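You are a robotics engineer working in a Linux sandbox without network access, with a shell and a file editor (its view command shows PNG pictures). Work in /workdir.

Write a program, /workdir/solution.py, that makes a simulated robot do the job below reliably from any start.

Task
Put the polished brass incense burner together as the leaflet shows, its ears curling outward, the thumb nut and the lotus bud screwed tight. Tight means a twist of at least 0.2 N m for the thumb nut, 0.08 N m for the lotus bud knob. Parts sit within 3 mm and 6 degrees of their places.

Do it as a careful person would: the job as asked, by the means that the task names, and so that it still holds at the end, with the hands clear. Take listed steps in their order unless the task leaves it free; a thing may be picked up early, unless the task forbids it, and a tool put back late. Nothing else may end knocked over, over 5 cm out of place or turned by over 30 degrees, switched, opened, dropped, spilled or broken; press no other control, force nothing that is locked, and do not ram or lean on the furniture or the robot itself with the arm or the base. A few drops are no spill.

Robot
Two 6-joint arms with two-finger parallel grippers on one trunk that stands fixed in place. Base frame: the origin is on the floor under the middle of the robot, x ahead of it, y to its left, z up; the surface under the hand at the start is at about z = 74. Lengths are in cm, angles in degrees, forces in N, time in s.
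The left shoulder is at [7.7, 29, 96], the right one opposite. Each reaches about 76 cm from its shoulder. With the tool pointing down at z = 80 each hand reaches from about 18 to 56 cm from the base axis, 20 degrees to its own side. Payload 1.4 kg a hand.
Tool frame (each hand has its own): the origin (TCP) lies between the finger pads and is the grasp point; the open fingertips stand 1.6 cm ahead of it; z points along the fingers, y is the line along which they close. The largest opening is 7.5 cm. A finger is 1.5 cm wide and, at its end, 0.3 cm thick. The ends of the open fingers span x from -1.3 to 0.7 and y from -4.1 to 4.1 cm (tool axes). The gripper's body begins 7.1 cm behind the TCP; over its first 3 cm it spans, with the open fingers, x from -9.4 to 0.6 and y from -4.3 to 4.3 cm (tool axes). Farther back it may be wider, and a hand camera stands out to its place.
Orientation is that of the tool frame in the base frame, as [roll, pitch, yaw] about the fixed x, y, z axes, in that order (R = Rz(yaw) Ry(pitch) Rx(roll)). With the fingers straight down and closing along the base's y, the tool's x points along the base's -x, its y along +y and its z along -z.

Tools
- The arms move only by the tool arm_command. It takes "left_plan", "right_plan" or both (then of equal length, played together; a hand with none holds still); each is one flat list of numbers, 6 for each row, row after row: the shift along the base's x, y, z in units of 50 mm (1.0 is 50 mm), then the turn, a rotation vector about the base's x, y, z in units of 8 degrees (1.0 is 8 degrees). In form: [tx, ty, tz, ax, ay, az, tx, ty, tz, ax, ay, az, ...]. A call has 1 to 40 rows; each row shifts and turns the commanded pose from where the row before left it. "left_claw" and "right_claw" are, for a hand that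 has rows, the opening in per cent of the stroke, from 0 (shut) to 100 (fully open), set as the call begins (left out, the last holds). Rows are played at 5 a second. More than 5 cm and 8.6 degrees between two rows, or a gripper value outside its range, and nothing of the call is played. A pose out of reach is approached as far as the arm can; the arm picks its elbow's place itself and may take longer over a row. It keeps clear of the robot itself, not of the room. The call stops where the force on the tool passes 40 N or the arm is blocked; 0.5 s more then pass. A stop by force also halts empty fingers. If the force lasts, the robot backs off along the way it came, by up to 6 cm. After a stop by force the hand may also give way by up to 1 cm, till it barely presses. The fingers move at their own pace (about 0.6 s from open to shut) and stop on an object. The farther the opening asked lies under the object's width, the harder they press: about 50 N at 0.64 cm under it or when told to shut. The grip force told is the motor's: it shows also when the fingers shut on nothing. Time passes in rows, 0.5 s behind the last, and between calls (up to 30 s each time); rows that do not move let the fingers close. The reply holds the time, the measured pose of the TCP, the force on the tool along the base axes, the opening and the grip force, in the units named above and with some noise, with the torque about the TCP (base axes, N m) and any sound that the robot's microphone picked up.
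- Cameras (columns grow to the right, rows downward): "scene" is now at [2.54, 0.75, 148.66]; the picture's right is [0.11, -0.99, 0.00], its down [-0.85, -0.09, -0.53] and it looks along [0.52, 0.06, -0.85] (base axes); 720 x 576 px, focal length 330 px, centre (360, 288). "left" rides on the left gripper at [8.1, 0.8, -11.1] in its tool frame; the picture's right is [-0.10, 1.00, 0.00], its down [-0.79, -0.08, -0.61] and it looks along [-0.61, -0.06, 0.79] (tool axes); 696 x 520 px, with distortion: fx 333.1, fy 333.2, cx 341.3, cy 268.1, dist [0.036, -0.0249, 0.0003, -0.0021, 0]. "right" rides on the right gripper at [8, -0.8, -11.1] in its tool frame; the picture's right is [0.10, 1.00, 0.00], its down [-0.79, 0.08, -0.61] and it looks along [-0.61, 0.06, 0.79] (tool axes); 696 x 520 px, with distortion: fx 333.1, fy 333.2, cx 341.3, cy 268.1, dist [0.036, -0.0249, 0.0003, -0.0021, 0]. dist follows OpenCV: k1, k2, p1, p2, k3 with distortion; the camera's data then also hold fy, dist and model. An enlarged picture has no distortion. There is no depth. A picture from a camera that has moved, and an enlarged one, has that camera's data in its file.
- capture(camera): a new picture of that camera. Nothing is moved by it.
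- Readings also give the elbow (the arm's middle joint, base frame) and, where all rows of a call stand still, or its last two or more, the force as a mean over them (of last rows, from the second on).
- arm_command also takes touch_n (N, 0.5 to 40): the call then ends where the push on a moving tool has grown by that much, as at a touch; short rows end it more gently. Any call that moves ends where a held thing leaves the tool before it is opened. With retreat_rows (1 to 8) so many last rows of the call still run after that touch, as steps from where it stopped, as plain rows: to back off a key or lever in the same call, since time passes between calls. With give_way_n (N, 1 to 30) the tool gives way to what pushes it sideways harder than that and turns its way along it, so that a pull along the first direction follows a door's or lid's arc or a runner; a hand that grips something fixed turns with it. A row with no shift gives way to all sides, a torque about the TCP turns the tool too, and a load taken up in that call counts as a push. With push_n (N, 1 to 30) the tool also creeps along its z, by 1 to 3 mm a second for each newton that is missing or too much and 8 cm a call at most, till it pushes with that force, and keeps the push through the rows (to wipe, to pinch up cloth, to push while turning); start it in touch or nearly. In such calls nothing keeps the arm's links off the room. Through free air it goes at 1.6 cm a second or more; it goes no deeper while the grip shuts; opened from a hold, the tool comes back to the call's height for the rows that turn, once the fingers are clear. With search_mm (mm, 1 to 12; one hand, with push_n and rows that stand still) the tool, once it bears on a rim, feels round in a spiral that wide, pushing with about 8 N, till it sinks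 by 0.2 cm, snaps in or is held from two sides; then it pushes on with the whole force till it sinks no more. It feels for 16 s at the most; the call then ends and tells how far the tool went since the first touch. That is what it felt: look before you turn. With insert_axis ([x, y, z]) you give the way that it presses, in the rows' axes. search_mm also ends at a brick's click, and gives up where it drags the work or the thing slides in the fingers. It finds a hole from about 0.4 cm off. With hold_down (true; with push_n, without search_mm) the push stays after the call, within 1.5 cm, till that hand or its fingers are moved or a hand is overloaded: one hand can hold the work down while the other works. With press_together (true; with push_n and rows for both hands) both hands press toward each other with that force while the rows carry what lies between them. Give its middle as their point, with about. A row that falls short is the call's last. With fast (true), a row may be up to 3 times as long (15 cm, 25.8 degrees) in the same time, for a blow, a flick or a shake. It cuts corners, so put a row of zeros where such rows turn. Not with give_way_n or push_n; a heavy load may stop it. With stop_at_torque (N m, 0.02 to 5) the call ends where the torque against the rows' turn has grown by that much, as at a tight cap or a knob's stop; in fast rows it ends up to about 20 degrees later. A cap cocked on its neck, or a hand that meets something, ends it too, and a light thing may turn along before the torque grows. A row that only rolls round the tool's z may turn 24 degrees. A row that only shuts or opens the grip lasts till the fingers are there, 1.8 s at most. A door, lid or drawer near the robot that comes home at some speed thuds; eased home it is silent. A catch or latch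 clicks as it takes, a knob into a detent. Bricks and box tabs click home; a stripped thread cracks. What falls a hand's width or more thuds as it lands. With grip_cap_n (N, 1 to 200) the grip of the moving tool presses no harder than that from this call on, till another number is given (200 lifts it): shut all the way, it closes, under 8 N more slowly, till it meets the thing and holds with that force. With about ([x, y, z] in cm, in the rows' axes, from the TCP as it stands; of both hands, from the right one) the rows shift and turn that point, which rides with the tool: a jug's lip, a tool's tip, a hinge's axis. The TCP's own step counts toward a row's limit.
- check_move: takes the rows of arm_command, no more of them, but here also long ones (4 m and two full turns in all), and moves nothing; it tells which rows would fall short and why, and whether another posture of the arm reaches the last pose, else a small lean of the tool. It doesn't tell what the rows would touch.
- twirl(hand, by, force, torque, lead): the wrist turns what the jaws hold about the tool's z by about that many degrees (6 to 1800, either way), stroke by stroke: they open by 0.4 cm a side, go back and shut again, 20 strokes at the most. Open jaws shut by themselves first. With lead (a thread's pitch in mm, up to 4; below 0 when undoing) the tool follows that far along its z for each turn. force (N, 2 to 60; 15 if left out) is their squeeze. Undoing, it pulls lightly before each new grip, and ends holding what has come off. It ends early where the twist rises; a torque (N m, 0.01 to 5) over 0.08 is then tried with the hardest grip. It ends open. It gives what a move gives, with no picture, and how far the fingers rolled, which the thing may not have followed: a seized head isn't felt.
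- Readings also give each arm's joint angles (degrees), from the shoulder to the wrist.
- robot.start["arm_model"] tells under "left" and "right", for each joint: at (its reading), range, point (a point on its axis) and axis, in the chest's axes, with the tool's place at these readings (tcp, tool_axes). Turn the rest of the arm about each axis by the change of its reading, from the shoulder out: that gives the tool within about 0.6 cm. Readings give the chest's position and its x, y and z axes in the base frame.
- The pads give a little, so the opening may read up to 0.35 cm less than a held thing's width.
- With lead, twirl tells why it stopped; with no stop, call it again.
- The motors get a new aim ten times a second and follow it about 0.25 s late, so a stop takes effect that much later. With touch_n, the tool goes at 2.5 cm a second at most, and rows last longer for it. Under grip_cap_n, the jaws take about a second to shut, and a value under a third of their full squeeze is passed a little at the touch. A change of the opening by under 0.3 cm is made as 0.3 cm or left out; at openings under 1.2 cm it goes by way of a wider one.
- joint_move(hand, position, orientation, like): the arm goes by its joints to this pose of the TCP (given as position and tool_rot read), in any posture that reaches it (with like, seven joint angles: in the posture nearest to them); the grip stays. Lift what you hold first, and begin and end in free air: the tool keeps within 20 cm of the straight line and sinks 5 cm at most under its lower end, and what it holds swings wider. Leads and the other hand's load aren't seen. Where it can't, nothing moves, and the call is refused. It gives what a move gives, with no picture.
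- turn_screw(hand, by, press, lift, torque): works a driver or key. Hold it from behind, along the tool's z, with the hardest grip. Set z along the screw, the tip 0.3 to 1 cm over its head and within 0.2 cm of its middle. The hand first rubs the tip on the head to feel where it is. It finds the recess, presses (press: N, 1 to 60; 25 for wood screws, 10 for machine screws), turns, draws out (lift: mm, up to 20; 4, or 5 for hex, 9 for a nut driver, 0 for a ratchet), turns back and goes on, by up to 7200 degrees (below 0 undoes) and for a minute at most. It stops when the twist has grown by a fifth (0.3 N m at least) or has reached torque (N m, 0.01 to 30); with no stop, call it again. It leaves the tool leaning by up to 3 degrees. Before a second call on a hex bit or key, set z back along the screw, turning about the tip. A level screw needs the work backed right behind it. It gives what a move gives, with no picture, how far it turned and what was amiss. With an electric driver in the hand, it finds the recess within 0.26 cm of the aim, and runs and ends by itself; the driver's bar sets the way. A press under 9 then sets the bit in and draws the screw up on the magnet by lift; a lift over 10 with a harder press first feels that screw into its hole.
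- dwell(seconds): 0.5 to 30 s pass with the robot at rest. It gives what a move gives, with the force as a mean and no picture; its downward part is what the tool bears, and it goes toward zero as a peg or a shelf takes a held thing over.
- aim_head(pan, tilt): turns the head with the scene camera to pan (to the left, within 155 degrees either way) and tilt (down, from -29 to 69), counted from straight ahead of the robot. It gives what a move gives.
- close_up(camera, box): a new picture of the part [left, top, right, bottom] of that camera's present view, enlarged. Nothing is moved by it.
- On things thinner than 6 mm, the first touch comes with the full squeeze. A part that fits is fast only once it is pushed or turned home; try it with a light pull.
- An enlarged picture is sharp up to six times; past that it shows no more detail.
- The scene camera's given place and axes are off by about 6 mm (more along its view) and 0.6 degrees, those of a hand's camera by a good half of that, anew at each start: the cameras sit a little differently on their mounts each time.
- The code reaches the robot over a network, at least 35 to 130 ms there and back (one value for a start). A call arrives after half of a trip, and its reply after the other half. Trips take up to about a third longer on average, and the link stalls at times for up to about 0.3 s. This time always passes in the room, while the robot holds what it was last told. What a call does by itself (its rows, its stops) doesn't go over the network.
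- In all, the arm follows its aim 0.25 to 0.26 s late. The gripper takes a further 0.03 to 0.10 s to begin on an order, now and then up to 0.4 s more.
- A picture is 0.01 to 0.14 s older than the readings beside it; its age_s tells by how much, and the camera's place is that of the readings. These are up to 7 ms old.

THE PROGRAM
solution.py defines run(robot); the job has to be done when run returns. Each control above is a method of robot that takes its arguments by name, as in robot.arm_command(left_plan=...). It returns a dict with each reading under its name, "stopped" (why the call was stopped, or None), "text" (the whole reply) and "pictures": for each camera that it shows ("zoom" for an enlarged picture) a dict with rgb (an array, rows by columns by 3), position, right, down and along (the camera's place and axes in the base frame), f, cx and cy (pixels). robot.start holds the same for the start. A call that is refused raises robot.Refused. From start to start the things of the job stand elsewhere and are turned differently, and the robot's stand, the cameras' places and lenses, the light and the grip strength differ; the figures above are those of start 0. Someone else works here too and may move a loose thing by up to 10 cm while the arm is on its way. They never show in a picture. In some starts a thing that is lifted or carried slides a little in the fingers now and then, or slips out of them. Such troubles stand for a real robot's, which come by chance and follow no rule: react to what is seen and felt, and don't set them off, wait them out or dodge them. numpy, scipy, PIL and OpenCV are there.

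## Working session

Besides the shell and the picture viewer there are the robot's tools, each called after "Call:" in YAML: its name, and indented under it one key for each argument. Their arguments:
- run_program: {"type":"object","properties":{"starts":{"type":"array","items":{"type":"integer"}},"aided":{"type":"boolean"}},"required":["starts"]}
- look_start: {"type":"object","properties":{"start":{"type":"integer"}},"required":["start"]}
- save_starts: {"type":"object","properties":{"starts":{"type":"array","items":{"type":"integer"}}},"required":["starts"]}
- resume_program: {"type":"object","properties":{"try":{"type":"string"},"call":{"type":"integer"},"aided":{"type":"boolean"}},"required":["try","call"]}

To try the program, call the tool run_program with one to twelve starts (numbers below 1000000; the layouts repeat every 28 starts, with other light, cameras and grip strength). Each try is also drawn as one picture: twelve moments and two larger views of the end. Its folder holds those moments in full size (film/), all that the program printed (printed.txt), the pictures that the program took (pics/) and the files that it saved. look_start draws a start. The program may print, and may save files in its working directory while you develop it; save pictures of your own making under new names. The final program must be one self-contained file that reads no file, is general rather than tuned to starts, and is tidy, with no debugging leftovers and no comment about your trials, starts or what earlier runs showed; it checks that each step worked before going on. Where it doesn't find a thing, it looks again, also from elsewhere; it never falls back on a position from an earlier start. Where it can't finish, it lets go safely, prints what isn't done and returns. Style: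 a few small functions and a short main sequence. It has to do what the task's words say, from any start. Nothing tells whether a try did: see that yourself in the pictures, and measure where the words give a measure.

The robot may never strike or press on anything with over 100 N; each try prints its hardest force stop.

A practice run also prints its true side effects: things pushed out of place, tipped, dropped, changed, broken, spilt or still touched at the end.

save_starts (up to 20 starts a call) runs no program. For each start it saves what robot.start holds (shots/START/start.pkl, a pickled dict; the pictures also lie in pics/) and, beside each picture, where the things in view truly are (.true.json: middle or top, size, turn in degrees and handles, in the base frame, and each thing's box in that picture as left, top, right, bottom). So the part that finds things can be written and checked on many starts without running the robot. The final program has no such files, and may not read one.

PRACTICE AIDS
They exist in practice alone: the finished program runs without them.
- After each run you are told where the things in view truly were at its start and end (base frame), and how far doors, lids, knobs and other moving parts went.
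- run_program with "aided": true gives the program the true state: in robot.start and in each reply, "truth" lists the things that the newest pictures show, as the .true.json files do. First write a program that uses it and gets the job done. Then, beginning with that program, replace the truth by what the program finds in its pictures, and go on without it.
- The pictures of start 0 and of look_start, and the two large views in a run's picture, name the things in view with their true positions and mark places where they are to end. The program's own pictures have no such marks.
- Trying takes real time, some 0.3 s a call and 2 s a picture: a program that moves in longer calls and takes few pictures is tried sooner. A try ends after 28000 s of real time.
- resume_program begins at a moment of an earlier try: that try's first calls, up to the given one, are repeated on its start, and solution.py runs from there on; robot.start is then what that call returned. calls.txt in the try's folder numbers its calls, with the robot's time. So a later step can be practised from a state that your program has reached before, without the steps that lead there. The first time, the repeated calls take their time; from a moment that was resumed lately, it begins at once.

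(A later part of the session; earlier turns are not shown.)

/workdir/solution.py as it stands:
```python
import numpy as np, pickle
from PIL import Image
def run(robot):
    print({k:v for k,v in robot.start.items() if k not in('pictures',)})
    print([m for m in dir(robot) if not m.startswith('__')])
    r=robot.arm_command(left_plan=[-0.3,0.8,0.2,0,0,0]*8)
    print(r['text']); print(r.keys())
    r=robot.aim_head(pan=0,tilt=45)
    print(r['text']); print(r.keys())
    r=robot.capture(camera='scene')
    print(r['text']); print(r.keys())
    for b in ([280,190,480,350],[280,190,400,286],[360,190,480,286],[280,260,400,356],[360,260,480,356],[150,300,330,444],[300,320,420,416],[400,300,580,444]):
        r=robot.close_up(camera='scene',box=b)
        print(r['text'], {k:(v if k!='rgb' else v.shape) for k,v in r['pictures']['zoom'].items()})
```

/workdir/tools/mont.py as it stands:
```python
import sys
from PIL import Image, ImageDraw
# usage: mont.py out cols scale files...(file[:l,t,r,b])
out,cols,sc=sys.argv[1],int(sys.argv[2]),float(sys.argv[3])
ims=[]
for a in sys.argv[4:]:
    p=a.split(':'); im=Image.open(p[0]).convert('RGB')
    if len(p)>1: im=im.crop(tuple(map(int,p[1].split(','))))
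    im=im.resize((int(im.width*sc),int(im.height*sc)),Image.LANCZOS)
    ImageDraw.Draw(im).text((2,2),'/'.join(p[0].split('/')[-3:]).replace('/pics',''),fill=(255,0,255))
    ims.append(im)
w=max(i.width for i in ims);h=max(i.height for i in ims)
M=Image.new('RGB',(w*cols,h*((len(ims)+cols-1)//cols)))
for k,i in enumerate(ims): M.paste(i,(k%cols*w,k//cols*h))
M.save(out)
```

View /workdir/v/a.png

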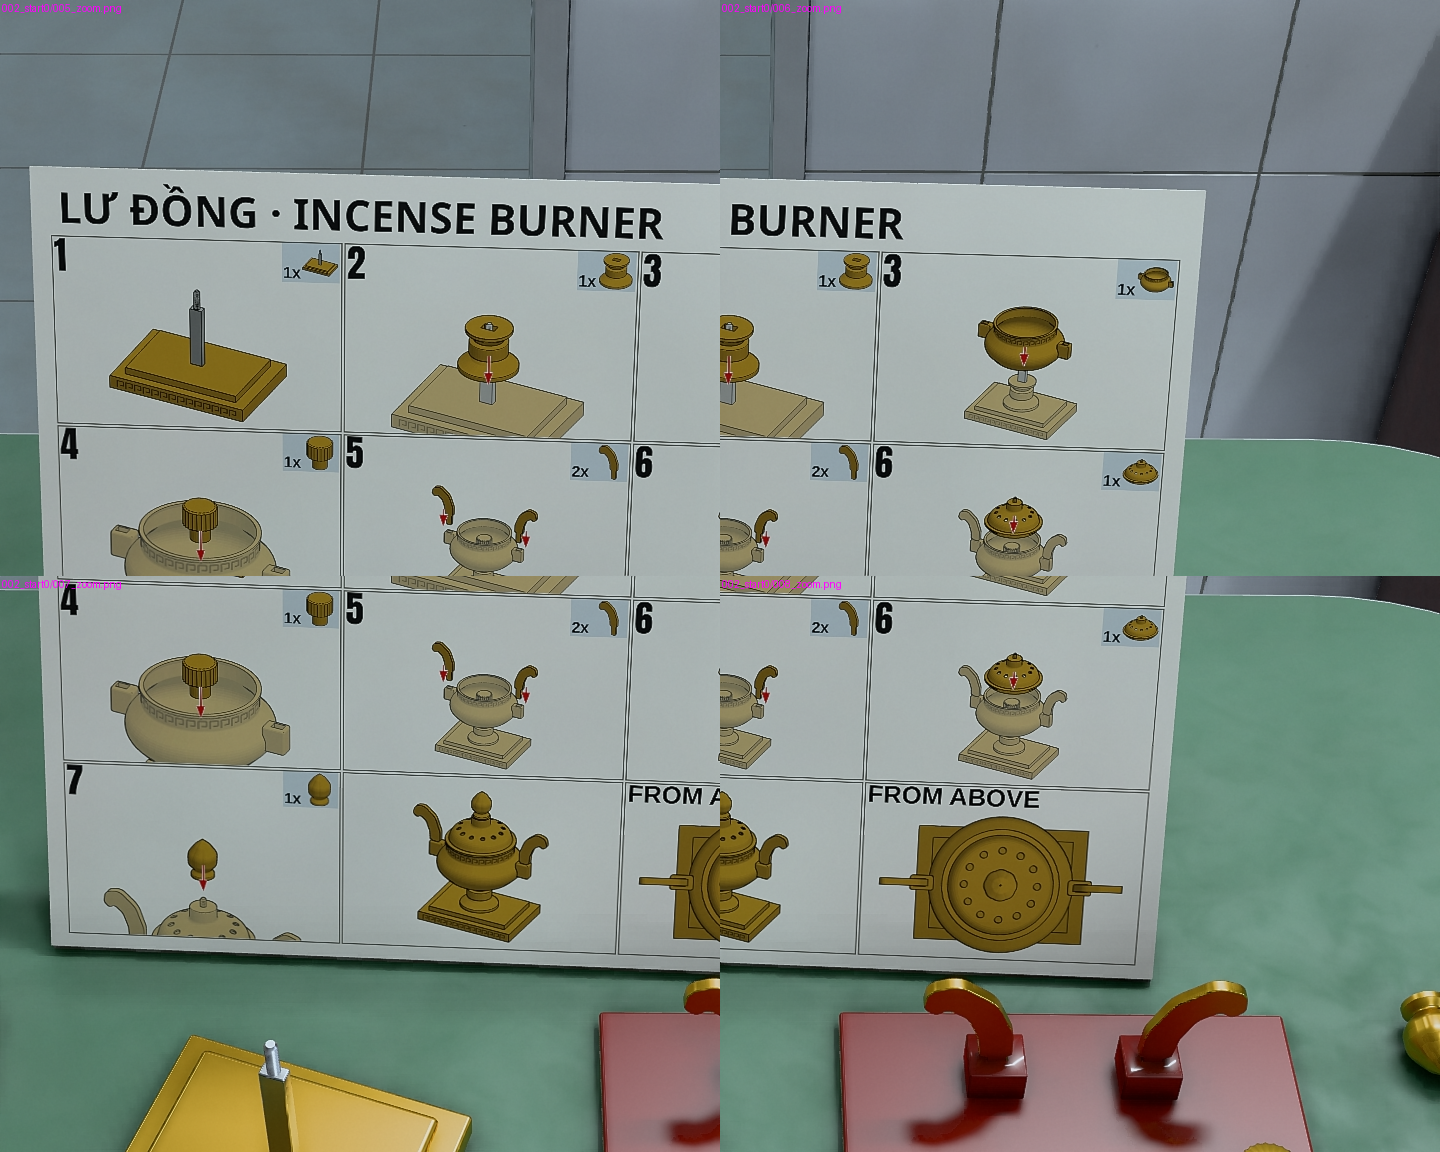

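View /workdir/v/b.png

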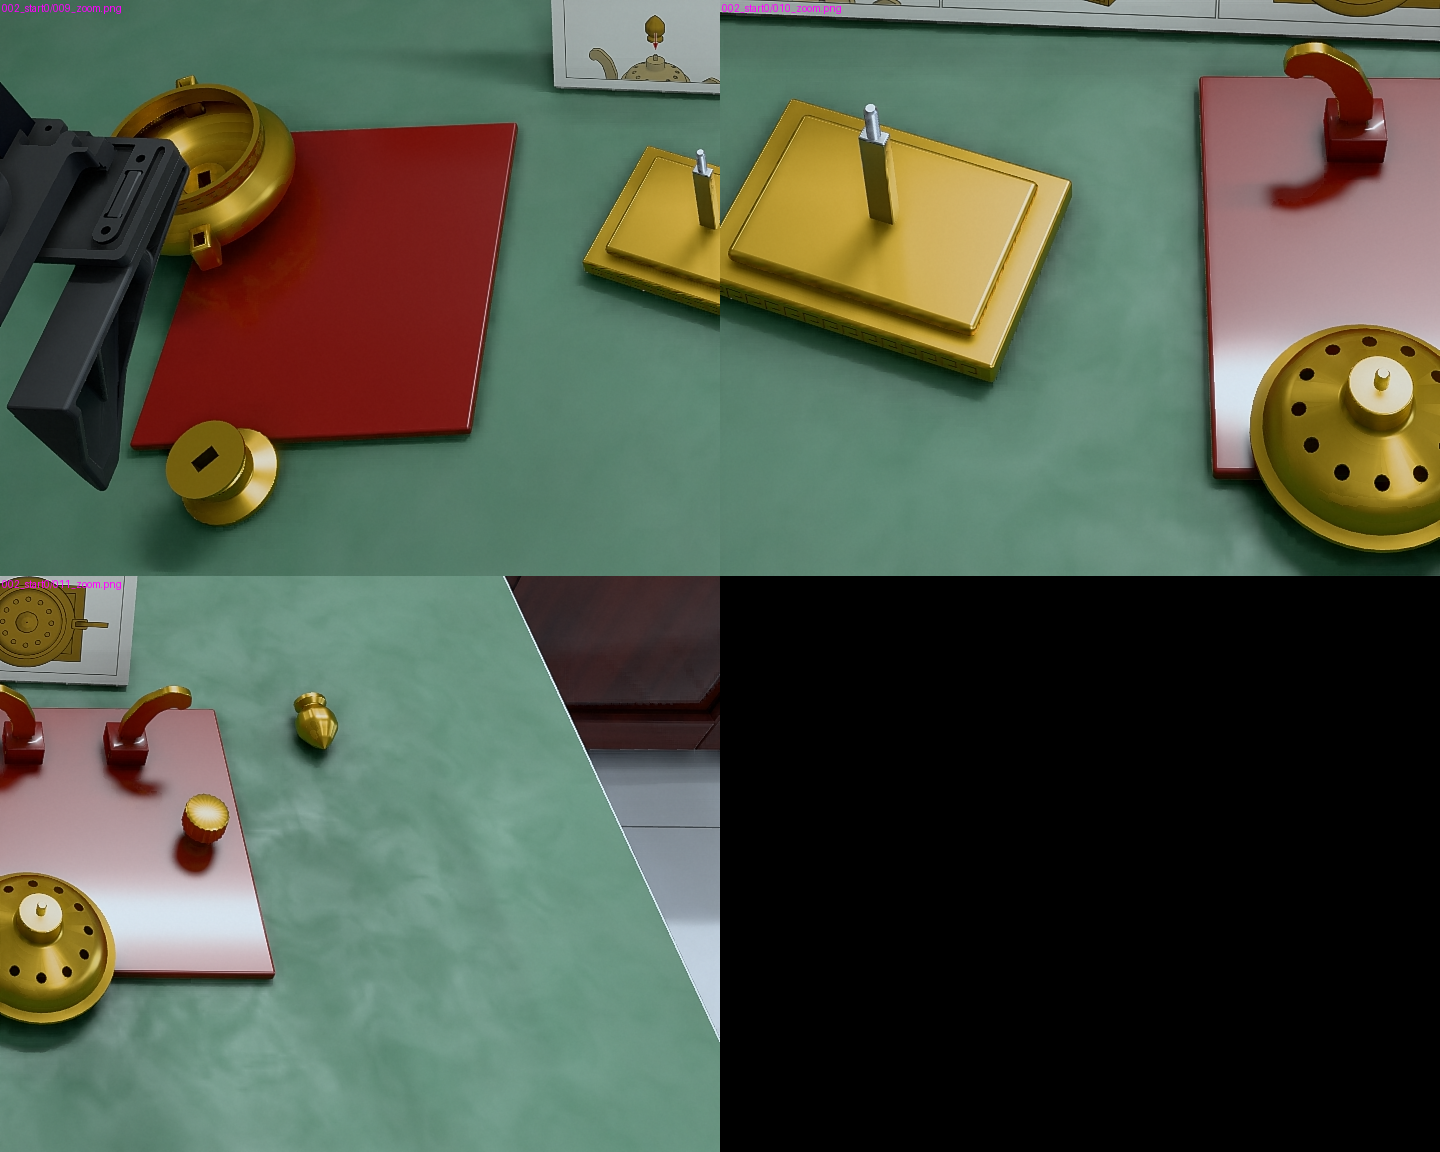

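```bash
cd /workdir; python3 tools/mont.py v/a.png 4 0.9 $(for s in 1 2 3 4 5 6 7 8 9 10 11 12; do echo shots/$s/pics/000_scene.png:160,130,620,450; done); cat shots/1/pics/000_left.json; echo; cat shots/2/pics/000_left.json; echo; cat shots/2/pics/000_scene.json;  cat shots/3/pics/000_scene.json
```

```text
{"position": [27.79, 22.85, 107.23], "right": [0.1011, 0.9949, 0.0074], "down": [0.7783, -0.0836, 0.6224], "along": [0.6198, -0.0571, -0.7827], "f": 333.1, "cx": 341.3, "cy": 268.1, "fy": 333.2, "dist": [0.036, -0.0249, 0.0003, -0.0021, 0], "model": "radial", "age_s": 0.044}
{"position": [22.92, 13.3, 110.45], "right": [0.103, 0.9946, -0.0144], "down": [0.784, -0.0722, 0.6166], "along": [0.6122, -0.0748, -0.7872], "f": 333.1, "cx": 341.3, "cy": 268.1, "fy": 333.2, "dist": [0.036, -0.0249, 0.0003, -0.0021, 0], "model": "radial", "age_s": 0.04}
{"position": [3.33, 1.35, 149.71], "right": [0.1679, -0.9858, 0.0], "down": [-0.7587, -0.1292, -0.6385], "along": [0.6294, 0.1072, -0.7697], "f": 354.7, "cx": 360.0, "cy": 288.0, "age_s": 0.047}{"position": [2.88, 1.83, 149.28], "right": [0.2379, -0.9713, 0.0], "down": [-0.7814, -0.1914, -0.594], "along": [0.5769, 0.1413, -0.8045], "f": 332.4, "cx": 360.0, "cy": 288.0, "age_s": 0.092}
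```

View /workdir/v/a.png

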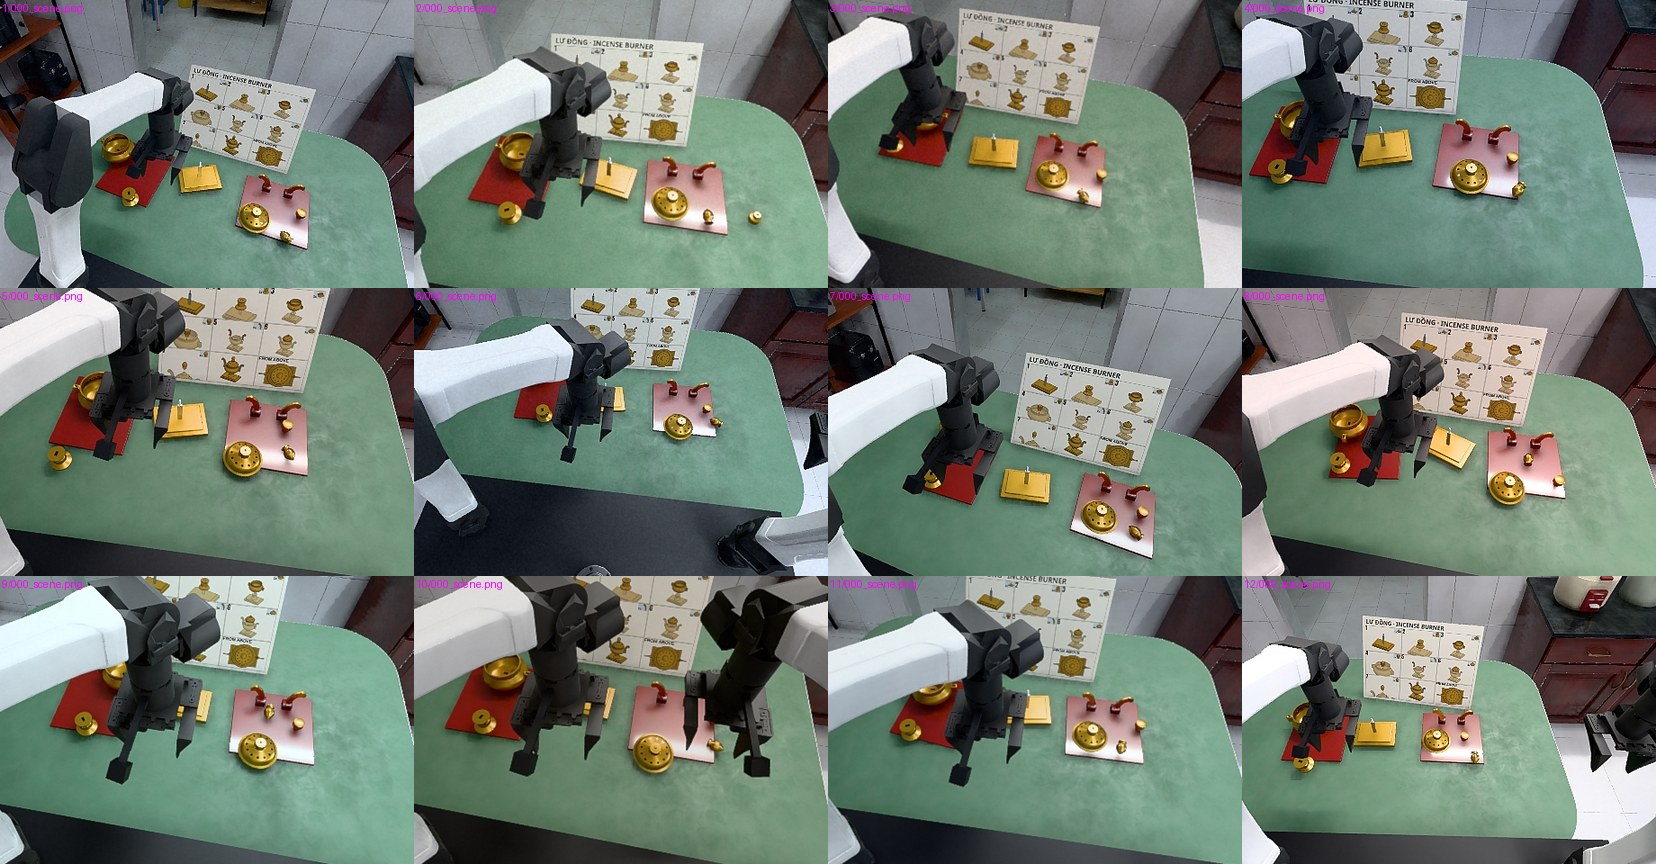

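```bash
cd /workdir; mkdir -p src; cat > src/kin.py <<'E'
import numpy as np
from scipy.spatial.transform import Rotation as Rot
def pose(p=(0,0,0),R=None):
    T=np.eye(4); T[:3,3]=p
    if R is not None: T[:3,:3]=R
    return T
def turn(axis,deg):
    a=np.asarray(axis,float)
    return Rot.from_rotvec(a/np.linalg.norm(a)*np.radians(deg)).as_matrix()
J=[0,1,3,4,5,6]
class Chain:
    def __init__(s,start,side):
        m=start['arm_model'][side]; c=np.array(start['chest position'])
        s.at=np.array(m['at'])[J]; s.lim=np.array(m['range'])[J]
        s.pt=np.array(m['point'])[J]+c; s.ax=np.array(m['axis'])[J]
        s.T0=pose(np.array(m['tcp'])+c,np.array(m['tool_axes']).T)
    def fk(s,q):
        T=np.eye(4); ps=[];ax=[]
        for p,a,d in zip(s.pt,s.ax,q-s.at):
            ps.append(T[:3,:3]@p+T[:3,3]); ax.append(T[:3,:3]@a)
            R=turn(a,d); T=T@pose(p-R@p,R)
        return T@s.T0,np.array(ps),np.array(ax)
    def ik(s,G,q=None):
        if q is None:
            q=np.array([0,20,90,60,90,0.]); 
        for i in range(60):
            T,ps,ax=s.fk(q)
            e=np.r_[G[:3,3]-T[:3,3],20*Rot.from_matrix(G[:3,:3]@T[:3,:3].T).as_rotvec()]
            if np.linalg.norm(e)<.01: break
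            Jc=np.r_[np.cross(ax,T[:3,3]-ps).T,20*ax.T]
            d=np.degrees(np.linalg.solve(Jc.T@Jc+1*np.eye(6),Jc.T@e))
            q=np.clip(q+d*min(1,25/np.abs(d).max()),s.lim[:,0],s.lim[:,1])
        return q,np.linalg.norm(e)
E
cat > /tmp/r.py <<'E'
import sys,pickle; sys.path.insert(0,'/workdir/src')
from kin import *
d=pickle.load(open('/workdir/shots/0/start.pkl','rb'))
c=Chain(d,'left')
print(np.round(c.fk(np.array([-5.0, -9.3, 101.7, 87.2, 90.0, -4.7]))[0],2))
D=np.diag([-1.,1,-1])
for z in (75,80,85,90,95,100,105):
  s=''
  for tilt in (-45,-30,0,15,30,45,60,90):
    ok=[r for r in range(10,80) if c.ik(pose([6+r,30,z],turn([0,1,0],-tilt)@D))[1]<.05]
    s+=f' t{tilt}:{(ok[0],ok[-1]) if ok else None}'
  print(z,s)
E
python3 /tmp/r.py
```

```text
[[-1.0000e+00 -1.0000e-02  1.0000e-02  2.4160e+01]
 [-1.0000e-02  1.0000e+00  0.0000e+00  3.1950e+01]
 [-1.0000e-02  0.0000e+00 -1.0000e+00  1.0295e+02]
 [ 0.0000e+00  0.0000e+00  0.0000e+00  1.0000e+00]]
75  t-45:(10, 28) t-30:(10, 35) t0:(10, 49) t15:(12, 55) t30:(19, 61) t45:(25, 67) t60:(33, 72) t90:(59, 74)
80  t-45:(10, 26) t-30:(10, 34) t0:(10, 48) t15:(10, 55) t30:(15, 61) t45:(24, 67) t60:(30, 72) t90:(57, 76)
85  t-45:(10, 23) t-30:(10, 31) t0:(10, 47) t15:(10, 53) t30:(10, 60) t45:(14, 66) t60:(28, 72) t90:(53, 77)
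90  t-45:(10, 18) t-30:(10, 26) t0:(10, 45) t15:(10, 52) t30:(10, 59) t45:(11, 65) t60:(18, 71) t90:(47, 77)
95  t-45:None t-30:(10, 17) t0:(10, 41) t15:(10, 50) t30:(10, 57) t45:(10, 63) t60:(16, 70) t90:(34, 77)
100  t-45:None t-30:None t0:(10, 35) t15:(10, 46) t30:(10, 54) t45:(10, 61) t60:(11, 68) t90:(24, 77)
105  t-45:None t-30:None t0:None t15:(12, 41) t30:(10, 50) t45:(10, 58) t60:(10, 65) t90:(22, 75)
```

```bash
cd /workdir; cat > src/devlib.py <<'E'
import pickle
def readpose(r,s):
    return pose(r[s+'_position'],Rot.from_euler('xyz',r[s+'_tool_rot'],degrees=True).as_matrix())
DOWN=np.diag([-1.,1,-1])
def aimed(p,yaw=0,tilt=0):
    return pose(p,turn([0,0,1],yaw)@turn([0,1,0],-tilt)@DOWN)
def rows(A,B,cm=2.5,deg=7,n=None):
    d=B[:3,3]-A[:3,3]; w=np.degrees(Rot.from_matrix(B[:3,:3]@A[:3,:3].T).as_rotvec())
    n=n or int(max(1,np.ceil(np.linalg.norm(d)/cm),np.ceil(np.linalg.norm(w)/deg)))
    return [float(v) for v in np.r_[d/5,w/8]/n]*n
def err(A,B):
    return np.round(np.r_[B[:3,3]-A[:3,3],np.degrees(Rot.from_matrix(B[:3,:3]@A[:3,:3].T).as_rotvec())],2)
E
cat > /tmp/e.py <<'E'
np.set_printoptions(suppress=True,linewidth=200)
def run(robot):
    s='left'; C=readpose(robot.start,s)
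    def go(G,**k):
        nonlocal C
        r=robot.arm_command(**{s+'_plan':rows(C,G)},**k); C=G.copy()
        print(r['time_s'],np.round(G[:3,3],2),err(G,readpose(r,s)),r[s+'_ft_force'],r[s+'_torque'],r['stopped'],list(r['pictures']))
        return r
    r=go(aimed([31,0,90],-40)); print(r['text'])
    for i in range(3): go(C)
    for ax in range(3):
        for d in [.1]*7+[-.1]*10+[.1]*3:
            G=C.copy(); G[ax,3]+=d; go(G)
        print()
    for ax in range(3):
        for d in [.5]*4+[-.5]*6+[.5]*2:
            G=C.copy(); G[:3,:3]=turn(np.eye(3)[ax],d)@G[:3,:3]; go(G)
        print()
    print(robot.check_move(left_plan=rows(C,aimed([61,0,90],-40))))
E
cat src/kin.py src/devlib.py /tmp/e.py > solution.py
```

```text
(no output)
```

Call:
run_program:
  starts: [0]

```text
start 0: the program ran to its end; ended at 78 s after 101 calls; force stops 0; side effects: none; picture: runs/003_start0/film.png
truly, at the start (base frame, cm): brass plinth middle [52.0, 9.6, 79.0], turned -109.0 degrees; burner stem middle [35.3, 36.2, 76.4], turned -44.0 degrees; burner bowl middle [54.5, 43.6, 78.1], turned -156.0 degrees; burner ear middle [57.2, -10.1, 78.3], turned 90.0 degrees; burner ear middle [57.2, -19.9, 78.3], turned -90.0 degrees; pierced burner lid middle [42.3, -10.9, 77.6], turned -60.0 degrees; thumb nut middle [50.5, -22.5, 76.3], turned -90.0 degrees; lotus bud knob middle [59.1, -32.1, 75.4], turned 91.0 degrees; long red lacquer board middle [49.3, 33.6, 74.4], turned -86.0 degrees; square red lacquer board middle [51.0, -15.0, 75.3], turned -90.0 degrees
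truly, at the end (base frame, cm): brass plinth middle [52.0, 9.6, 79.0], turned -109.0 degrees; burner stem middle [35.3, 36.2, 76.4], turned -44.0 degrees; burner bowl middle [54.5, 43.6, 78.1], turned -156.0 degrees; burner ear middle [57.2, -10.1, 78.3], turned 90.0 degrees; burner ear middle [57.2, -19.9, 78.3], turned -90.0 degrees; pierced burner lid middle [42.3, -10.9, 77.6], turned -60.0 degrees; thumb nut middle [50.5, -22.5, 76.3], turned -90.0 degrees; lotus bud knob middle [59.1, -32.1, 75.4], turned 91.0 degrees; square red lacquer board middle [51.0, -15.0, 75.3], turned -90.0 degrees; long red lacquer board middle [49.3, 33.6, 74.4], turned -86.0 degrees; incense burner leaflet middle [73.7, 0.9, 87.3], turned -92.0 degrees
0.05] None []
63.7 [31.  0. 90.] [-0.12  0.02 -0.06  0.18 -0.35  0.2 ] [-1.9, 1.1, -1.4] [0.02, -0.05, 0.05] None []
64.5 [31.  0. 90.] [-0.11  0.01 -0.06  0.12  0.08  0.2 ] [-1.3, 0.7, -0.7] [0.0, -0.04, 0.02] None []
65.2 [31.  0. 90.] [-0.09 -0.   -0.06  0.13  0.43  0.2 ] [0.3, 0.3, -0.7] [0.01, 0.03, -0.01] None []
66.0 [31.  0. 90.] [-0.12 -0.04 -0.38  0.08  0.72  0.1 ] [3.6, -3.6, 0.0] [0.0, 0.08, -0.02] None []
66.8 [31.  0. 90.] [ 0.    0.02 -0.36  0.18  0.87  0.1 ] [5.9, -6.5, 0.3] [0.01, 0.12, 0.03] None []
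67.5 [31.  0. 90.] [ 0.02  0.01 -0.46  0.15  0.87  0.1 ] [5.0, -5.3, 0.3] [-0.06, 0.02, 0.03] None []
68.3 [31.  0. 90.] [-0.05 -0.02 -0.51  0.14  0.51  0.  ] [1.7, -2.8, -0.1] [0.05, 0.0, 0.01] None []
69.1 [31.  0. 90.] [-0.15  0.15 -0.45  0.6   0.41 -0.  ] [-1.8, 2.4, -1.6] [-0.03, -0.04, -0.04] None []

69.8 [31.  0. 90.] [-0.13  0.12 -0.44  0.54  0.33 -0.2 ] [-0.5, 0.5, -0.4] [-0.01, 0.0, 0.0] None []
70.6 [31.  0. 90.] [-0.11  0.14 -0.44  0.53  0.34 -0.6 ] [0.5, -1.0, 1.1] [0.0, 0.04, -0.01] None []
71.4 [31.  0. 90.] [-0.11  0.13 -0.44  0.53  0.34 -0.3 ] [0.8, 1.1, -0.8] [-0.02, 0.03, -0.06] None []
72.2 [31.  0. 90.] [-0.17  0.04 -0.42  0.47  0.27 -0.4 ] [2.7, -4.3, -0.3] [0.03, 0.02, -0.05] None []
72.9 [31.  0. 90.] [-0.14  0.09 -0.43  0.47  0.27  0.1 ] [0.9, -0.4, -0.6] [-0.04, 0.01, -0.02] None []
73.7 [31.  0. 90.] [-0.14  0.08 -0.42  0.47  0.26  0.3 ] [-2.5, 1.4, -1.5] [0.02, 0.0, 0.04] None []
74.5 [31.  0. 90.] [-0.12  0.18 -0.43  0.46  0.4   0.6 ] [-5.5, 5.0, -1.9] [0.0, -0.13, 0.06] None []
75.2 [31.  0. 90.] [-0.1   0.17 -0.42  0.46  0.4   0.3 ] [-2.3, 1.5, -2.4] [-0.03, -0.05, 0.05] None []
76.0 [31.  0. 90.] [-0.12  0.1  -0.4   0.49  0.11  0.3 ] [3.1, -2.8, -0.2] [0.0, 0.04, 0.05] None []
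76.8 [31.  0. 90.] [-0.11  0.12 -0.43  0.48  0.25  0.9 ] [0.4, 0.1, -0.7] [-0.02, 0.02, 0.06] None []
77.5 [31.  0. 90.] [-0.11  0.12 -0.42  0.48  0.25  0.4 ] [0.3, -0.9, 0.5] [-0.04, 0.0, 0.01] None []
78.4 [31.  0. 90.] [-0.14  0.11 -0.4   0.47  0.25 -0.1 ] [2.4, -1.7, -0.2] [-0.02, 0.07, -0.03] None []

{'stopped': None, 'text': 'left hand would fall short: row 4, 5, 6, 7, 8, 9, 10, 11, 12 (row 4: joint 4 at its end (1 is at the shoulder); short by 0.8 cm and 0.0 degrees; no clear posture reaches the last pose from here)', 'left hand would fall short': 'row 4, 5, 6, 7, 8, 9, 10, 11, 12 (row 4: joint 4 at its end (1 is at the shoulder); short by 0.8 cm and 0.0 degrees; no clear posture reaches the last pose from here)', 'pictures': {}}
```

```bash
cd /workdir; cat $(ls -d runs/* | tail -1)/printed.txt | cut -c1-900 | grep -v '^right_' | sed "s/None \[\]//"
```

```text
2.0 [31.  0. 90.] [-0.23  0.27  0.26  0.22  0.73  0.8 ] [-4.9, 5.0, -1.4] [0.02, 0.05, 0.01] 
time_s: 2.0
left_position: [30.77, 0.27, 90.26]
left_tool_rot: [-179.7, -0.7, 140.8]
left_ft_force: [-4.9, 5.0, -1.4]
left_torque: [0.02, 0.05, 0.01]
left_finger_gap: 7.5
left_gripper_force: 0.0
left_joint angles: [48.9, 37.8, 0.0, 71.9, 70.9, 89.6, 9.7]
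left_elbow: [17.98, 16.29, 116.91]
left joints allow a turn about the tool's z of: [130.0, -110.0]
chest position: [0.02, 0.0, 95.98]
chest axes: [[1.0, 0.0, 0.0], [0.0, 1.0, 0.0], [0.0, 0.0, 1.0]]
head pan, tilt: [6.0, 58.2]
2.8 [31.  0. 90.] [-0.23  0.27  0.27  0.15  0.65  0.8 ] [-2.3, 3.7, -0.7] [-0.01, 0.07, 0.04] 
3.6 [31.  0. 90.] [-0.23  0.26  0.27  0.15  0.65  0.8 ] [-2.6, 3.7, -0.3] [-0.01, 0.02, 0.06] 
4.3 [31.  0. 90.] [-0.22  0.25  0.28  0.15  0.65  0.8 ] [-2.6, 4.0, 0.0] [0.0, 0.06, 0.04] 
5.1 [31.1  0.  90. ] [-0.23  0.19  0.35  0.02  0.5   0.8 ] [-3.2, 3.8, -0.5] [0.0, 0.01, 0.03] 
5.9 [31.2  0.  90. ] [-0.18  0.15  0.27  0.02  0.5   0.9 ] [-5.6, 5.5, -1.4] [0.03, 0.08, 0.04] 
6.9 [31.3  0.  90. ] [-0.15 -0.06  0.33 -0.37  0.18  0.6 ] [2.7, -3.0, 1.4] [0.05, 0.11, 0.01] 
7.6 [31.4  0.  90. ] [-0.18 -0.02  0.29 -0.37  0.18  0.6 ] [-2.5, 2.4, -0.9] [0.01, 0.02, 0.04] 
8.4 [31.5  0.  90. ] [-0.24  0.    0.29 -0.37  0.18  0.6 ] [-1.8, 2.5, 0.1] [-0.02, 0.03, 0.07] 
9.2 [31.6  0.  90. ] [-0.37 -0.03  0.27 -0.37  0.18  0.4 ] [-3.7, 6.0, -1.9] [-0.04, 0.03, 0.0] 
9.9 [31.7  0.  90. ] [-0.38  0.01  0.17 -0.31  0.26  0.5 ] [-4.7, 4.4, -1.6] [-0.03, 0.03, 0.05] 
10.7 [31.6  0.  90. ] [-0.28 -0.01  0.18 -0.31  0.26  0.5 ] [-1.8, 1.7, -0.1] [0.02, 0.06, 0.02] 
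11.5 [31.5  0.  90. ] [-0.19 -0.02  0.19 -0.37  0.18  0.5 ] [1.2, -1.8, 1.4] [0.07, 0.05, 0.03] 
12.2 [31.4  0.  90. ] [-0.15 -0.05  0.18 -0.31  0.26  0.4 ] [-0.3, 1.0, 0.0] [0.01, 0.02, -0.04] 
13.0 [31.3  0.  90. ] [-0.12 -0.13  0.19 -0.37  0.18  0.3 ] [1.2, -0.3, -0.2] [0.0, 0.04, -0.06] 
13.8 [31.2  0.  90. ] [-0.03 -0.12  0.16 -0.37  0.18  0.2 ] [5.2, -4.9, 0.4] [0.08, 0.06, -0.05] 
14.6 [31.1  0.  90. ] [ 0.03 -0.04  0.07 -0.24  0.33  0.3 ] [3.3, -2.6, 0.7] [0.05, 0.05, -0.01] 
15.3 [31.  0. 90.] [ 0.1  -0.05  0.06 -0.24  0.33  0.2 ] [2.8, -2.4, 0.5] [-0.01, 0.08, 0.01] 
16.1 [30.9  0.  90. ] [ 0.04  0.09 -0.18  0.09  0.58  0.2 ] [3.6, -3.6, 0.9] [0.01, 0.05, -0.04] 
16.9 [30.8  0.  90. ] [ 0.14  0.1  -0.19  0.09  0.58  0.2 ] [2.2, -0.5, 0.0] [0.04, 0.05, -0.03] 
17.6 [30.7  0.  90. ] [ 0.07  0.07 -0.25  0.16  0.65  0.1 ] [3.0, -2.3, 1.3] [0.05, 0.06, -0.04] 
18.4 [30.8  0.  90. ] [-0.02  0.06 -0.26  0.16  0.65  0.1 ] [2.4, -2.9, -0.9] [0.0, 0.09, -0.03] 
19.2 [30.9  0.  90. ] [-0.11  0.07 -0.26  0.16  0.65  0.1 ] [0.6, -0.9, 0.1] [-0.04, 0.07, -0.03] 
19.9 [31.  0. 90.] [-0.06  0.17 -0.26  0.15  0.65  0.3 ] [1.6, -3.5, -0.6] [0.03, 0.05, 0.03] 

20.7 [31.   0.1 90. ] [-0.11  0.03 -0.26  0.15  0.65  0.2 ] [1.4, -1.4, 0.4] [0.0, 0.04, -0.02] 
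21.4 [31.   0.2 90. ] [-0.11 -0.07 -0.27  0.15  0.65  0.2 ] [0.7, -1.7, 0.1] [0.03, 0.02, 0.01] 
22.2 [31.   0.3 90. ] [-0.08 -0.14 -0.26  0.15  0.65  0.3 ] [2.2, -3.2, 0.1] [0.0, 0.07, -0.01] 
23.0 [31.   0.4 90. ] [-0.18 -0.06 -0.5   0.42  0.82  0.3 ] [3.6, -5.3, 0.3] [0.04, 0.05, 0.01] 
23.8 [31.   0.5 90. ] [-0.2  -0.13 -0.45  0.42  0.82  0.3 ] [3.2, -4.3, 0.4] [0.05, 0.03, -0.02] 
24.5 [31.   0.6 90. ] [-0.21 -0.13 -0.46  0.42  0.82  0.3 ] [4.6, -6.7, 1.0] [0.03, 0.06, 0.07] 
25.3 [31.   0.7 90. ] [-0.23 -0.23 -0.47  0.49  0.9   0.3 ] [2.8, -4.2, 0.1] [0.01, 0.04, 0.0] 
26.1 [31.   0.6 90. ] [-0.23 -0.12 -0.46  0.49  0.9   0.3 ] [2.2, -3.7, 0.8] [0.01, 0.04, 0.06] 
26.8 [31.   0.5 90. ] [-0.25 -0.04 -0.46  0.49  0.9   0.3 ] [1.1, -1.9, -0.2] [0.03, 0.04, 0.0] 
27.6 [31.   0.4 90. ] [-0.27  0.   -0.49  0.49  0.9   0.3 ] [1.0, -2.0, 0.6] [-0.02, 0.07, 0.01] 
28.4 [31.   0.3 90. ] [-0.26  0.12 -0.48  0.49  0.9   0.3 ] [0.1, -1.5, -0.6] [0.0, 0.04, 0.0] 
29.1 [31.   0.2 90. ] [-0.3   0.19 -0.45  0.49  0.9   0.2 ] [-2.8, 4.2, -1.7] [-0.07, 0.04, 0.02] 
29.9 [31.   0.1 90. ] [-0.23  0.12 -0.33  0.16  0.65  0.1 ] [-2.6, 2.4, -1.5] [-0.04, 0.03, -0.02] 
30.7 [31.  0. 90.] [-0.17  0.06 -0.18 -0.04  0.42  0.1 ] [-4.2, 5.3, -1.5] [-0.09, -0.03, -0.05] 
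31.4 [31.  -0.1 90. ] [-0.08  0.09 -0.12 -0.24  0.33  0.1 ] [-2.8, 3.6, -1.3] [-0.05, 0.02, -0.01] 
32.2 [31.  -0.2 90. ] [ 0.01  0.07  0.   -0.44  0.1   0.1 ] [-4.3, 5.7, -2.1] [-0.05, 0.01, -0.02] 
33.0 [31.  -0.3 90. ] [ 0.05  0.08  0.17 -0.7  -0.06  0.1 ] [-2.9, 3.8, -1.2] [-0.04, 0.01, -0.04] 
33.8 [31.  -0.2 90. ] [ 0.07 -0.03  0.17 -0.7  -0.06  0.1 ] [-2.5, 2.3, -0.3] [-0.07, 0.02, -0.02] 
34.5 [31.  -0.1 90. ] [ 0.09 -0.12  0.16 -0.7  -0.06  0.1 ] [-0.2, 0.9, 0.2] [-0.04, 0.01, -0.04] 
35.3 [31.  0. 90.] [ 0.07 -0.2   0.15 -0.7  -0.06  0.1 ] [1.5, -1.3, -0.3] [0.04, 0.03, -0.02] 

36.0 [31.   0.  90.1] [ 0.06 -0.19  0.05 -0.63 -0.13  0.1 ] [0.6, 0.0, 0.1] [-0.01, 0.02, -0.02] 
36.8 [31.   0.  90.2] [ 0.1  -0.2  -0.04 -0.56 -0.05  0.1 ] [-0.7, 0.6, -0.5] [-0.03, -0.01, 0.02] 
37.6 [31.   0.  90.3] [ 0.04 -0.15 -0.12 -0.5   0.03  0.1 ] [-1.6, 1.3, -0.7] [-0.04, -0.01, -0.06] 
38.4 [31.   0.  90.4] [ 0.01 -0.08 -0.22 -0.37  0.18  0.1 ] [-2.1, 1.6, -0.4] [-0.04, 0.0, -0.04] 
39.1 [31.   0.  90.5] [ 0.01 -0.09 -0.31 -0.37  0.18  0.1 ] [-3.0, 2.1, -0.5] [-0.05, 0.04, -0.01] 
39.9 [31.   0.  90.6] [-0.07 -0.   -0.34 -0.1   0.35  0.1 ] [-3.5, 4.1, -2.1] [-0.09, -0.02, -0.03] 
40.6 [31.   0.  90.7] [-0.07  0.04 -0.37 -0.04  0.42  0.1 ] [-1.4, 2.4, -1.0] [-0.05, -0.03, -0.01] 
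41.4 [31.   0.  90.6] [-0.08  0.02 -0.27 -0.1   0.35  0.1 ] [-1.9, 1.9, -0.8] [-0.05, 0.02, -0.02] 
42.2 [31.   0.  90.5] [-0.08 -0.   -0.17 -0.1   0.35  0.1 ] [-1.5, 1.9, -0.6] [-0.02, 0.04, -0.01] 
43.0 [31.   0.  90.4] [-0.07 -0.01 -0.08 -0.1   0.35  0.1 ] [-0.7, 1.5, -0.8] [-0.05, 0.02, -0.03] 
43.7 [31.   0.  90.3] [-0.1  -0.05  0.01 -0.17  0.27  0.  ] [1.2, -1.3, 1.8] [0.07, 0.05, -0.08] 
44.5 [31.   0.  90.2] [-0.05 -0.03  0.07 -0.17  0.27  0.1 ] [0.0, 0.8, 0.3] [-0.03, 0.0, 0.0] 
45.3 [31.   0.  90.1] [-0.04 -0.04  0.12 -0.31  0.26  0.1 ] [1.6, -1.2, 0.6] [-0.01, 0.0, -0.01] 
46.0 [31.  0. 90.] [-0.04 -0.03  0.22 -0.31  0.26  0.1 ] [0.0, -0.5, 0.9] [0.01, 0.03, -0.02] 
46.8 [31.   0.  89.9] [ 0.   -0.08  0.29 -0.37  0.18  0.1 ] [1.4, -1.9, 1.4] [0.0, 0.06, -0.01] 
47.6 [31.   0.  89.8] [-0.02 -0.09  0.22 -0.37  0.18  0.1 ] [2.1, -2.2, 0.9] [0.02, 0.05, -0.05] 
48.3 [31.   0.  89.7] [-0.05 -0.05  0.14 -0.37  0.18  0.1 ] [1.1, -0.6, 1.2] [-0.01, 0.06, 0.02] 
49.1 [31.   0.  89.8] [-0.04 -0.04  0.04 -0.31  0.26  0.1 ] [0.1, 0.1, -0.1] [0.0, 0.04, 0.03] 
49.9 [31.   0.  89.9] [-0.01 -0.   -0.04 -0.31  0.26  0.2 ] [1.5, -0.8, -1.1] [-0.05, 0.0, -0.01] 
50.6 [31.  0. 90.] [-0.03 -0.02 -0.15 -0.23  0.19  0.1 ] [-1.1, 0.9, -0.7] [-0.03, 0.01, 0.01] 

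51.4 [31.  0. 90.] [-0.06  0.01 -0.14 -0.58  0.06  0.1 ] [-1.7, 2.7, -0.8] [-0.06, 0.02, -0.05] 
52.2 [31.  0. 90.] [ 0.03 -0.06  0.2  -0.81  0.23  0.  ] [-4.4, 4.4, -0.8] [-0.05, -0.05, -0.02] 
53.0 [31.  0. 90.] [ 0.1  -0.    0.09 -0.65  0.07 -0.  ] [-5.2, 7.0, -1.6] [-0.11, 0.03, 0.01] 
53.7 [31.  0. 90.] [ 0.11 -0.04  0.09 -0.85 -0.18 -0.11] [-3.8, 5.9, -1.7] [-0.09, 0.06, -0.06] 
54.5 [31.  0. 90.] [ 0.13 -0.08  0.13 -0.57 -0.13 -0.11] [1.4, -1.7, 1.2] [0.02, 0.02, -0.02] 
55.3 [31.  0. 90.] [ 0.17 -0.1   0.08 -0.13 -0.21 -0.1 ] [1.5, -2.1, 0.9] [0.08, 0.02, -0.03] 
56.0 [31.  0. 90.] [ 0.1   0.11 -0.3   0.63  0.1   0.09] [-1.4, 2.3, -0.6] [0.02, -0.12, 0.02] 
56.8 [31.  0. 90.] [ 0.15  0.08 -0.29  0.92  0.01  0.1 ] [4.2, -6.8, 1.3] [0.04, -0.01, 0.04] 
57.6 [31.  0. 90.] [ 0.    0.11 -0.52  1.12  0.27  0.1 ] [3.0, -4.0, 0.4] [0.11, 0.01, 0.06] 
58.3 [31.  0. 90.] [ 0.01  0.05 -0.56  1.38  0.46  0.2 ] [3.2, -3.5, 0.4] [0.05, -0.02, 0.02] 
59.1 [31.  0. 90.] [-0.03  0.07 -0.55  0.9   0.32  0.1 ] [3.6, -5.2, 0.2] [0.06, 0.03, -0.02] 
59.9 [31.  0. 90.] [-0.1   0.04 -0.54  0.54  0.33 -0.  ] [-0.1, -1.6, -0.6] [-0.03, -0.01, 0.0] 

60.6 [31.  0. 90.] [-0.1   0.11 -0.5   0.59  0.05  0.1 ] [-0.6, 1.6, -0.8] [-0.01, -0.02, 0.02] 
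61.4 [31.  0. 90.] [-0.08  0.08 -0.27  0.5  -0.25  0.1 ] [-2.6, 2.1, -1.7] [-0.01, -0.05, 0.02] 
62.2 [31.  0. 90.] [-0.12  0.02 -0.08  0.11 -0.28  0.2 ] [-4.0, 3.2, -1.3] [0.03, -0.03, 0.09] 
62.9 [31.  0. 90.] [-0.12  0.01 -0.06  0.18 -0.85  0.2 ] [-1.6, 1.3, -1.0] [0.05, -0.04, 0.05] 
63.7 [31.  0. 90.] [-0.12  0.02 -0.06  0.18 -0.35  0.2 ] [-1.9, 1.1, -1.4] [0.02, -0.05, 0.05] 
64.5 [31.  0. 90.] [-0.11  0.01 -0.06  0.12  0.08  0.2 ] [-1.3, 0.7, -0.7] [0.0, -0.04, 0.02] 
65.2 [31.  0. 90.] [-0.09 -0.   -0.06  0.13  0.43  0.2 ] [0.3, 0.3, -0.7] [0.01, 0.03, -0.01] 
66.0 [31.  0. 90.] [-0.12 -0.04 -0.38  0.08  0.72  0.1 ] [3.6, -3.6, 0.0] [0.0, 0.08, -0.02] 
66.8 [31.  0. 90.] [ 0.    0.02 -0.36  0.18  0.87  0.1 ] [5.9, -6.5, 0.3] [0.01, 0.12, 0.03] 
67.5 [31.  0. 90.] [ 0.02  0.01 -0.46  0.15  0.87  0.1 ] [5.0, -5.3, 0.3] [-0.06, 0.02, 0.03] 
68.3 [31.  0. 90.] [-0.05 -0.02 -0.51  0.14  0.51  0.  ] [1.7, -2.8, -0.1] [0.05, 0.0, 0.01] 
69.1 [31.  0. 90.] [-0.15  0.15 -0.45  0.6   0.41 -0.  ] [-1.8, 2.4, -1.6] [-0.03, -0.04, -0.04] 

69.8 [31.  0. 90.] [-0.13  0.12 -0.44  0.54  0.33 -0.2 ] [-0.5, 0.5, -0.4] [-0.01, 0.0, 0.0] 
70.6 [31.  0. 90.] [-0.11  0.14 -0.44  0.53  0.34 -0.6 ] [0.5, -1.0, 1.1] [0.0, 0.04, -0.01] 
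71.4 [31.  0. 90.] [-0.11  0.13 -0.44  0.53  0.34 -0.3 ] [0.8, 1.1, -0.8] [-0.02, 0.03, -0.06] 
72.2 [31.  0. 90.] [-0.17  0.04 -0.42  0.47  0.27 -0.4 ] [2.7, -4.3, -0.3] [0.03, 0.02, -0.05] 
72.9 [31.  0. 90.] [-0.14  0.09 -0.43  0.47  0.27  0.1 ] [0.9, -0.4, -0.6] [-0.04, 0.01, -0.02] 
73.7 [31.  0. 90.] [-0.14  0.08 -0.42  0.47  0.26  0.3 ] [-2.5, 1.4, -1.5] [0.02, 0.0, 0.04] 
74.5 [31.  0. 90.] [-0.12  0.18 -0.43  0.46  0.4   0.6 ] [-5.5, 5.0, -1.9] [0.0, -0.13, 0.06] 
75.2 [31.  0. 90.] [-0.1   0.17 -0.42  0.46  0.4   0.3 ] [-2.3, 1.5, -2.4] [-0.03, -0.05, 0.05] 
76.0 [31.  0. 90.] [-0.12  0.1  -0.4   0.49  0.11  0.3 ] [3.1, -2.8, -0.2] [0.0, 0.04, 0.05] 
76.8 [31.  0. 90.] [-0.11  0.12 -0.43  0.48  0.25  0.9 ] [0.4, 0.1, -0.7] [-0.02, 0.02, 0.06] 
77.5 [31.  0. 90.] [-0.11  0.12 -0.42  0.48  0.25  0.4 ] [0.3, -0.9, 0.5] [-0.04, 0.0, 0.01] 
78.4 [31.  0. 90.] [-0.14  0.11 -0.4   0.47  0.25 -0.1 ] [2.4, -1.7, -0.2] [-0.02, 0.07, -0.03] 

{'stopped': None, 'text': 'left hand would fall short: row 4, 5, 6, 7, 8, 9, 10, 11, 12 (row 4: joint 4 at its end (1 is at the shoulder); short by 0.8 cm and 0.0 degrees; no clear posture reaches the last pose from here)', 'left hand would fall short': 'row 4, 5, 6, 7, 8, 9, 10, 11, 12 (row 4: joint 4 at its end (1 is at the shoulder); short by 0.8 cm and 0.0 degrees; no clear posture reaches the last pose from here)', 'pictures': {}}
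```

```bash
cd /workdir; cat >> src/devlib.py <<'E'
np.set_printoptions(suppress=True,linewidth=200,precision=2)
class Dev:
    def __init__(s,robot,side):
        s.r=robot; s.s=side; s.C=readpose(robot.start,side); s.last=robot.start
    def go(s,G,claw=None,cm=2.5,deg=7,n=None,**k):
        if claw is not None: k[s.s+'_claw']=claw
        r=s.r.arm_command(**{s.s+'_plan':rows(s.C,G,cm,deg,n)},**k); s.C=G.copy(); s.last=r
        bad=[l for l in r['text'].split('\n') if not any(l.startswith(p) for p in('left_','right_','chest','head','time','left joints','right joints'))]
        print(s.s,r['time_s'],G[:3,3],err(G,readpose(r,s.s)),r[s.s+'_ft_force'],r[s.s+'_finger_gap'],r[s.s+'_gripper_force'],r['stopped'] or '',bad or '')
        if r['stopped'] or any('reach' in b for b in bad): s.C=readpose(r,s.s)
        return r
    def camT(s):
        y=.8 if s.s=='left' else -.8
        return np.array([8.1,y,-11.1])
    def view(s,P,az,tilt,dist,off=14):
        G=aimed([0,0,0],az,tilt); R=G[:3,:3]
        d=R@turn([0,1,0],-37+off)@np.array([0,0,1.])
        G[:3,3]=np.array(P)-d*dist-R@s.camT()
        return G
def snap(robot,cam,P,size,full=None):
    p=full or robot.capture(camera=cam)['pictures'][cam]
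    d=np.array(P)-p['position']; z=d@p['along']
    u=p['cx']+p['f']*(d@p['right'])/z; v=p['cy']+p['f']*(d@p['down'])/z
    H,W=p['rgb'].shape[:2]; h=max(H/12,size/2*p['f']/z); w=h*W/H
    u=np.clip(u,w,W-w); v=np.clip(v,h,H-h)
    return robot.close_up(camera=cam,box=[int(u-w),int(v-h),int(u+w),int(v+h)])
def truth(r,key,i=0):
    return [t for t in r['truth'] if key in t['name']][i]
E
cat > /tmp/e.py <<'E'
def run(robot):
    L=Dev(robot,'left'); R=Dev(robot,'right')
    def look(A,P,az,tilt,dist,size):
        G=A.view(P,az,tilt,dist)
        H=A.C.copy(); H[2,3]=max(H[2,3],93); A.go(H)
        H=G.copy(); H[2,3]=max(H[2,3],93); A.go(H); A.go(G)
        snap(robot,A.s,P,size)
    look(L,[53.3,14.8,79],-18,45,24,16)
    snap(robot,'left',[53.3,14.8,82],7)
    look(L,[53.3,14.8,79],-18,5,22,18)
    snap(robot,'left',[53.3,14.8,82],7)
    look(L,[35,37.1,76],14,40,20,9)
    look(L,[35,37.1,76],14,-10,20,9)
    look(L,[55,44.7,78],-10,45,26,15)
    look(L,[55,44.7,79],17,0,24,17)
    L.go(aimed([30,40,98]))
    look(R,[49.2,-4.9,77.6],35,45,22,12)
    look(R,[49.2,-4.9,77.6],30,0,22,13)
    look(R,[44.2,-17.5,76.8],18,50,19,7)
    look(R,[51.6,-16.4,76.3],-10,50,20,7)
    look(R,[57.2,-14.9,78.3],0,50,24,10)
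    look(R,[57.2,-14.9,78.3],15,10,20,10)
E
cat src/kin.py src/devlib.py /tmp/e.py > solution.py
```

```text
(no output)
```

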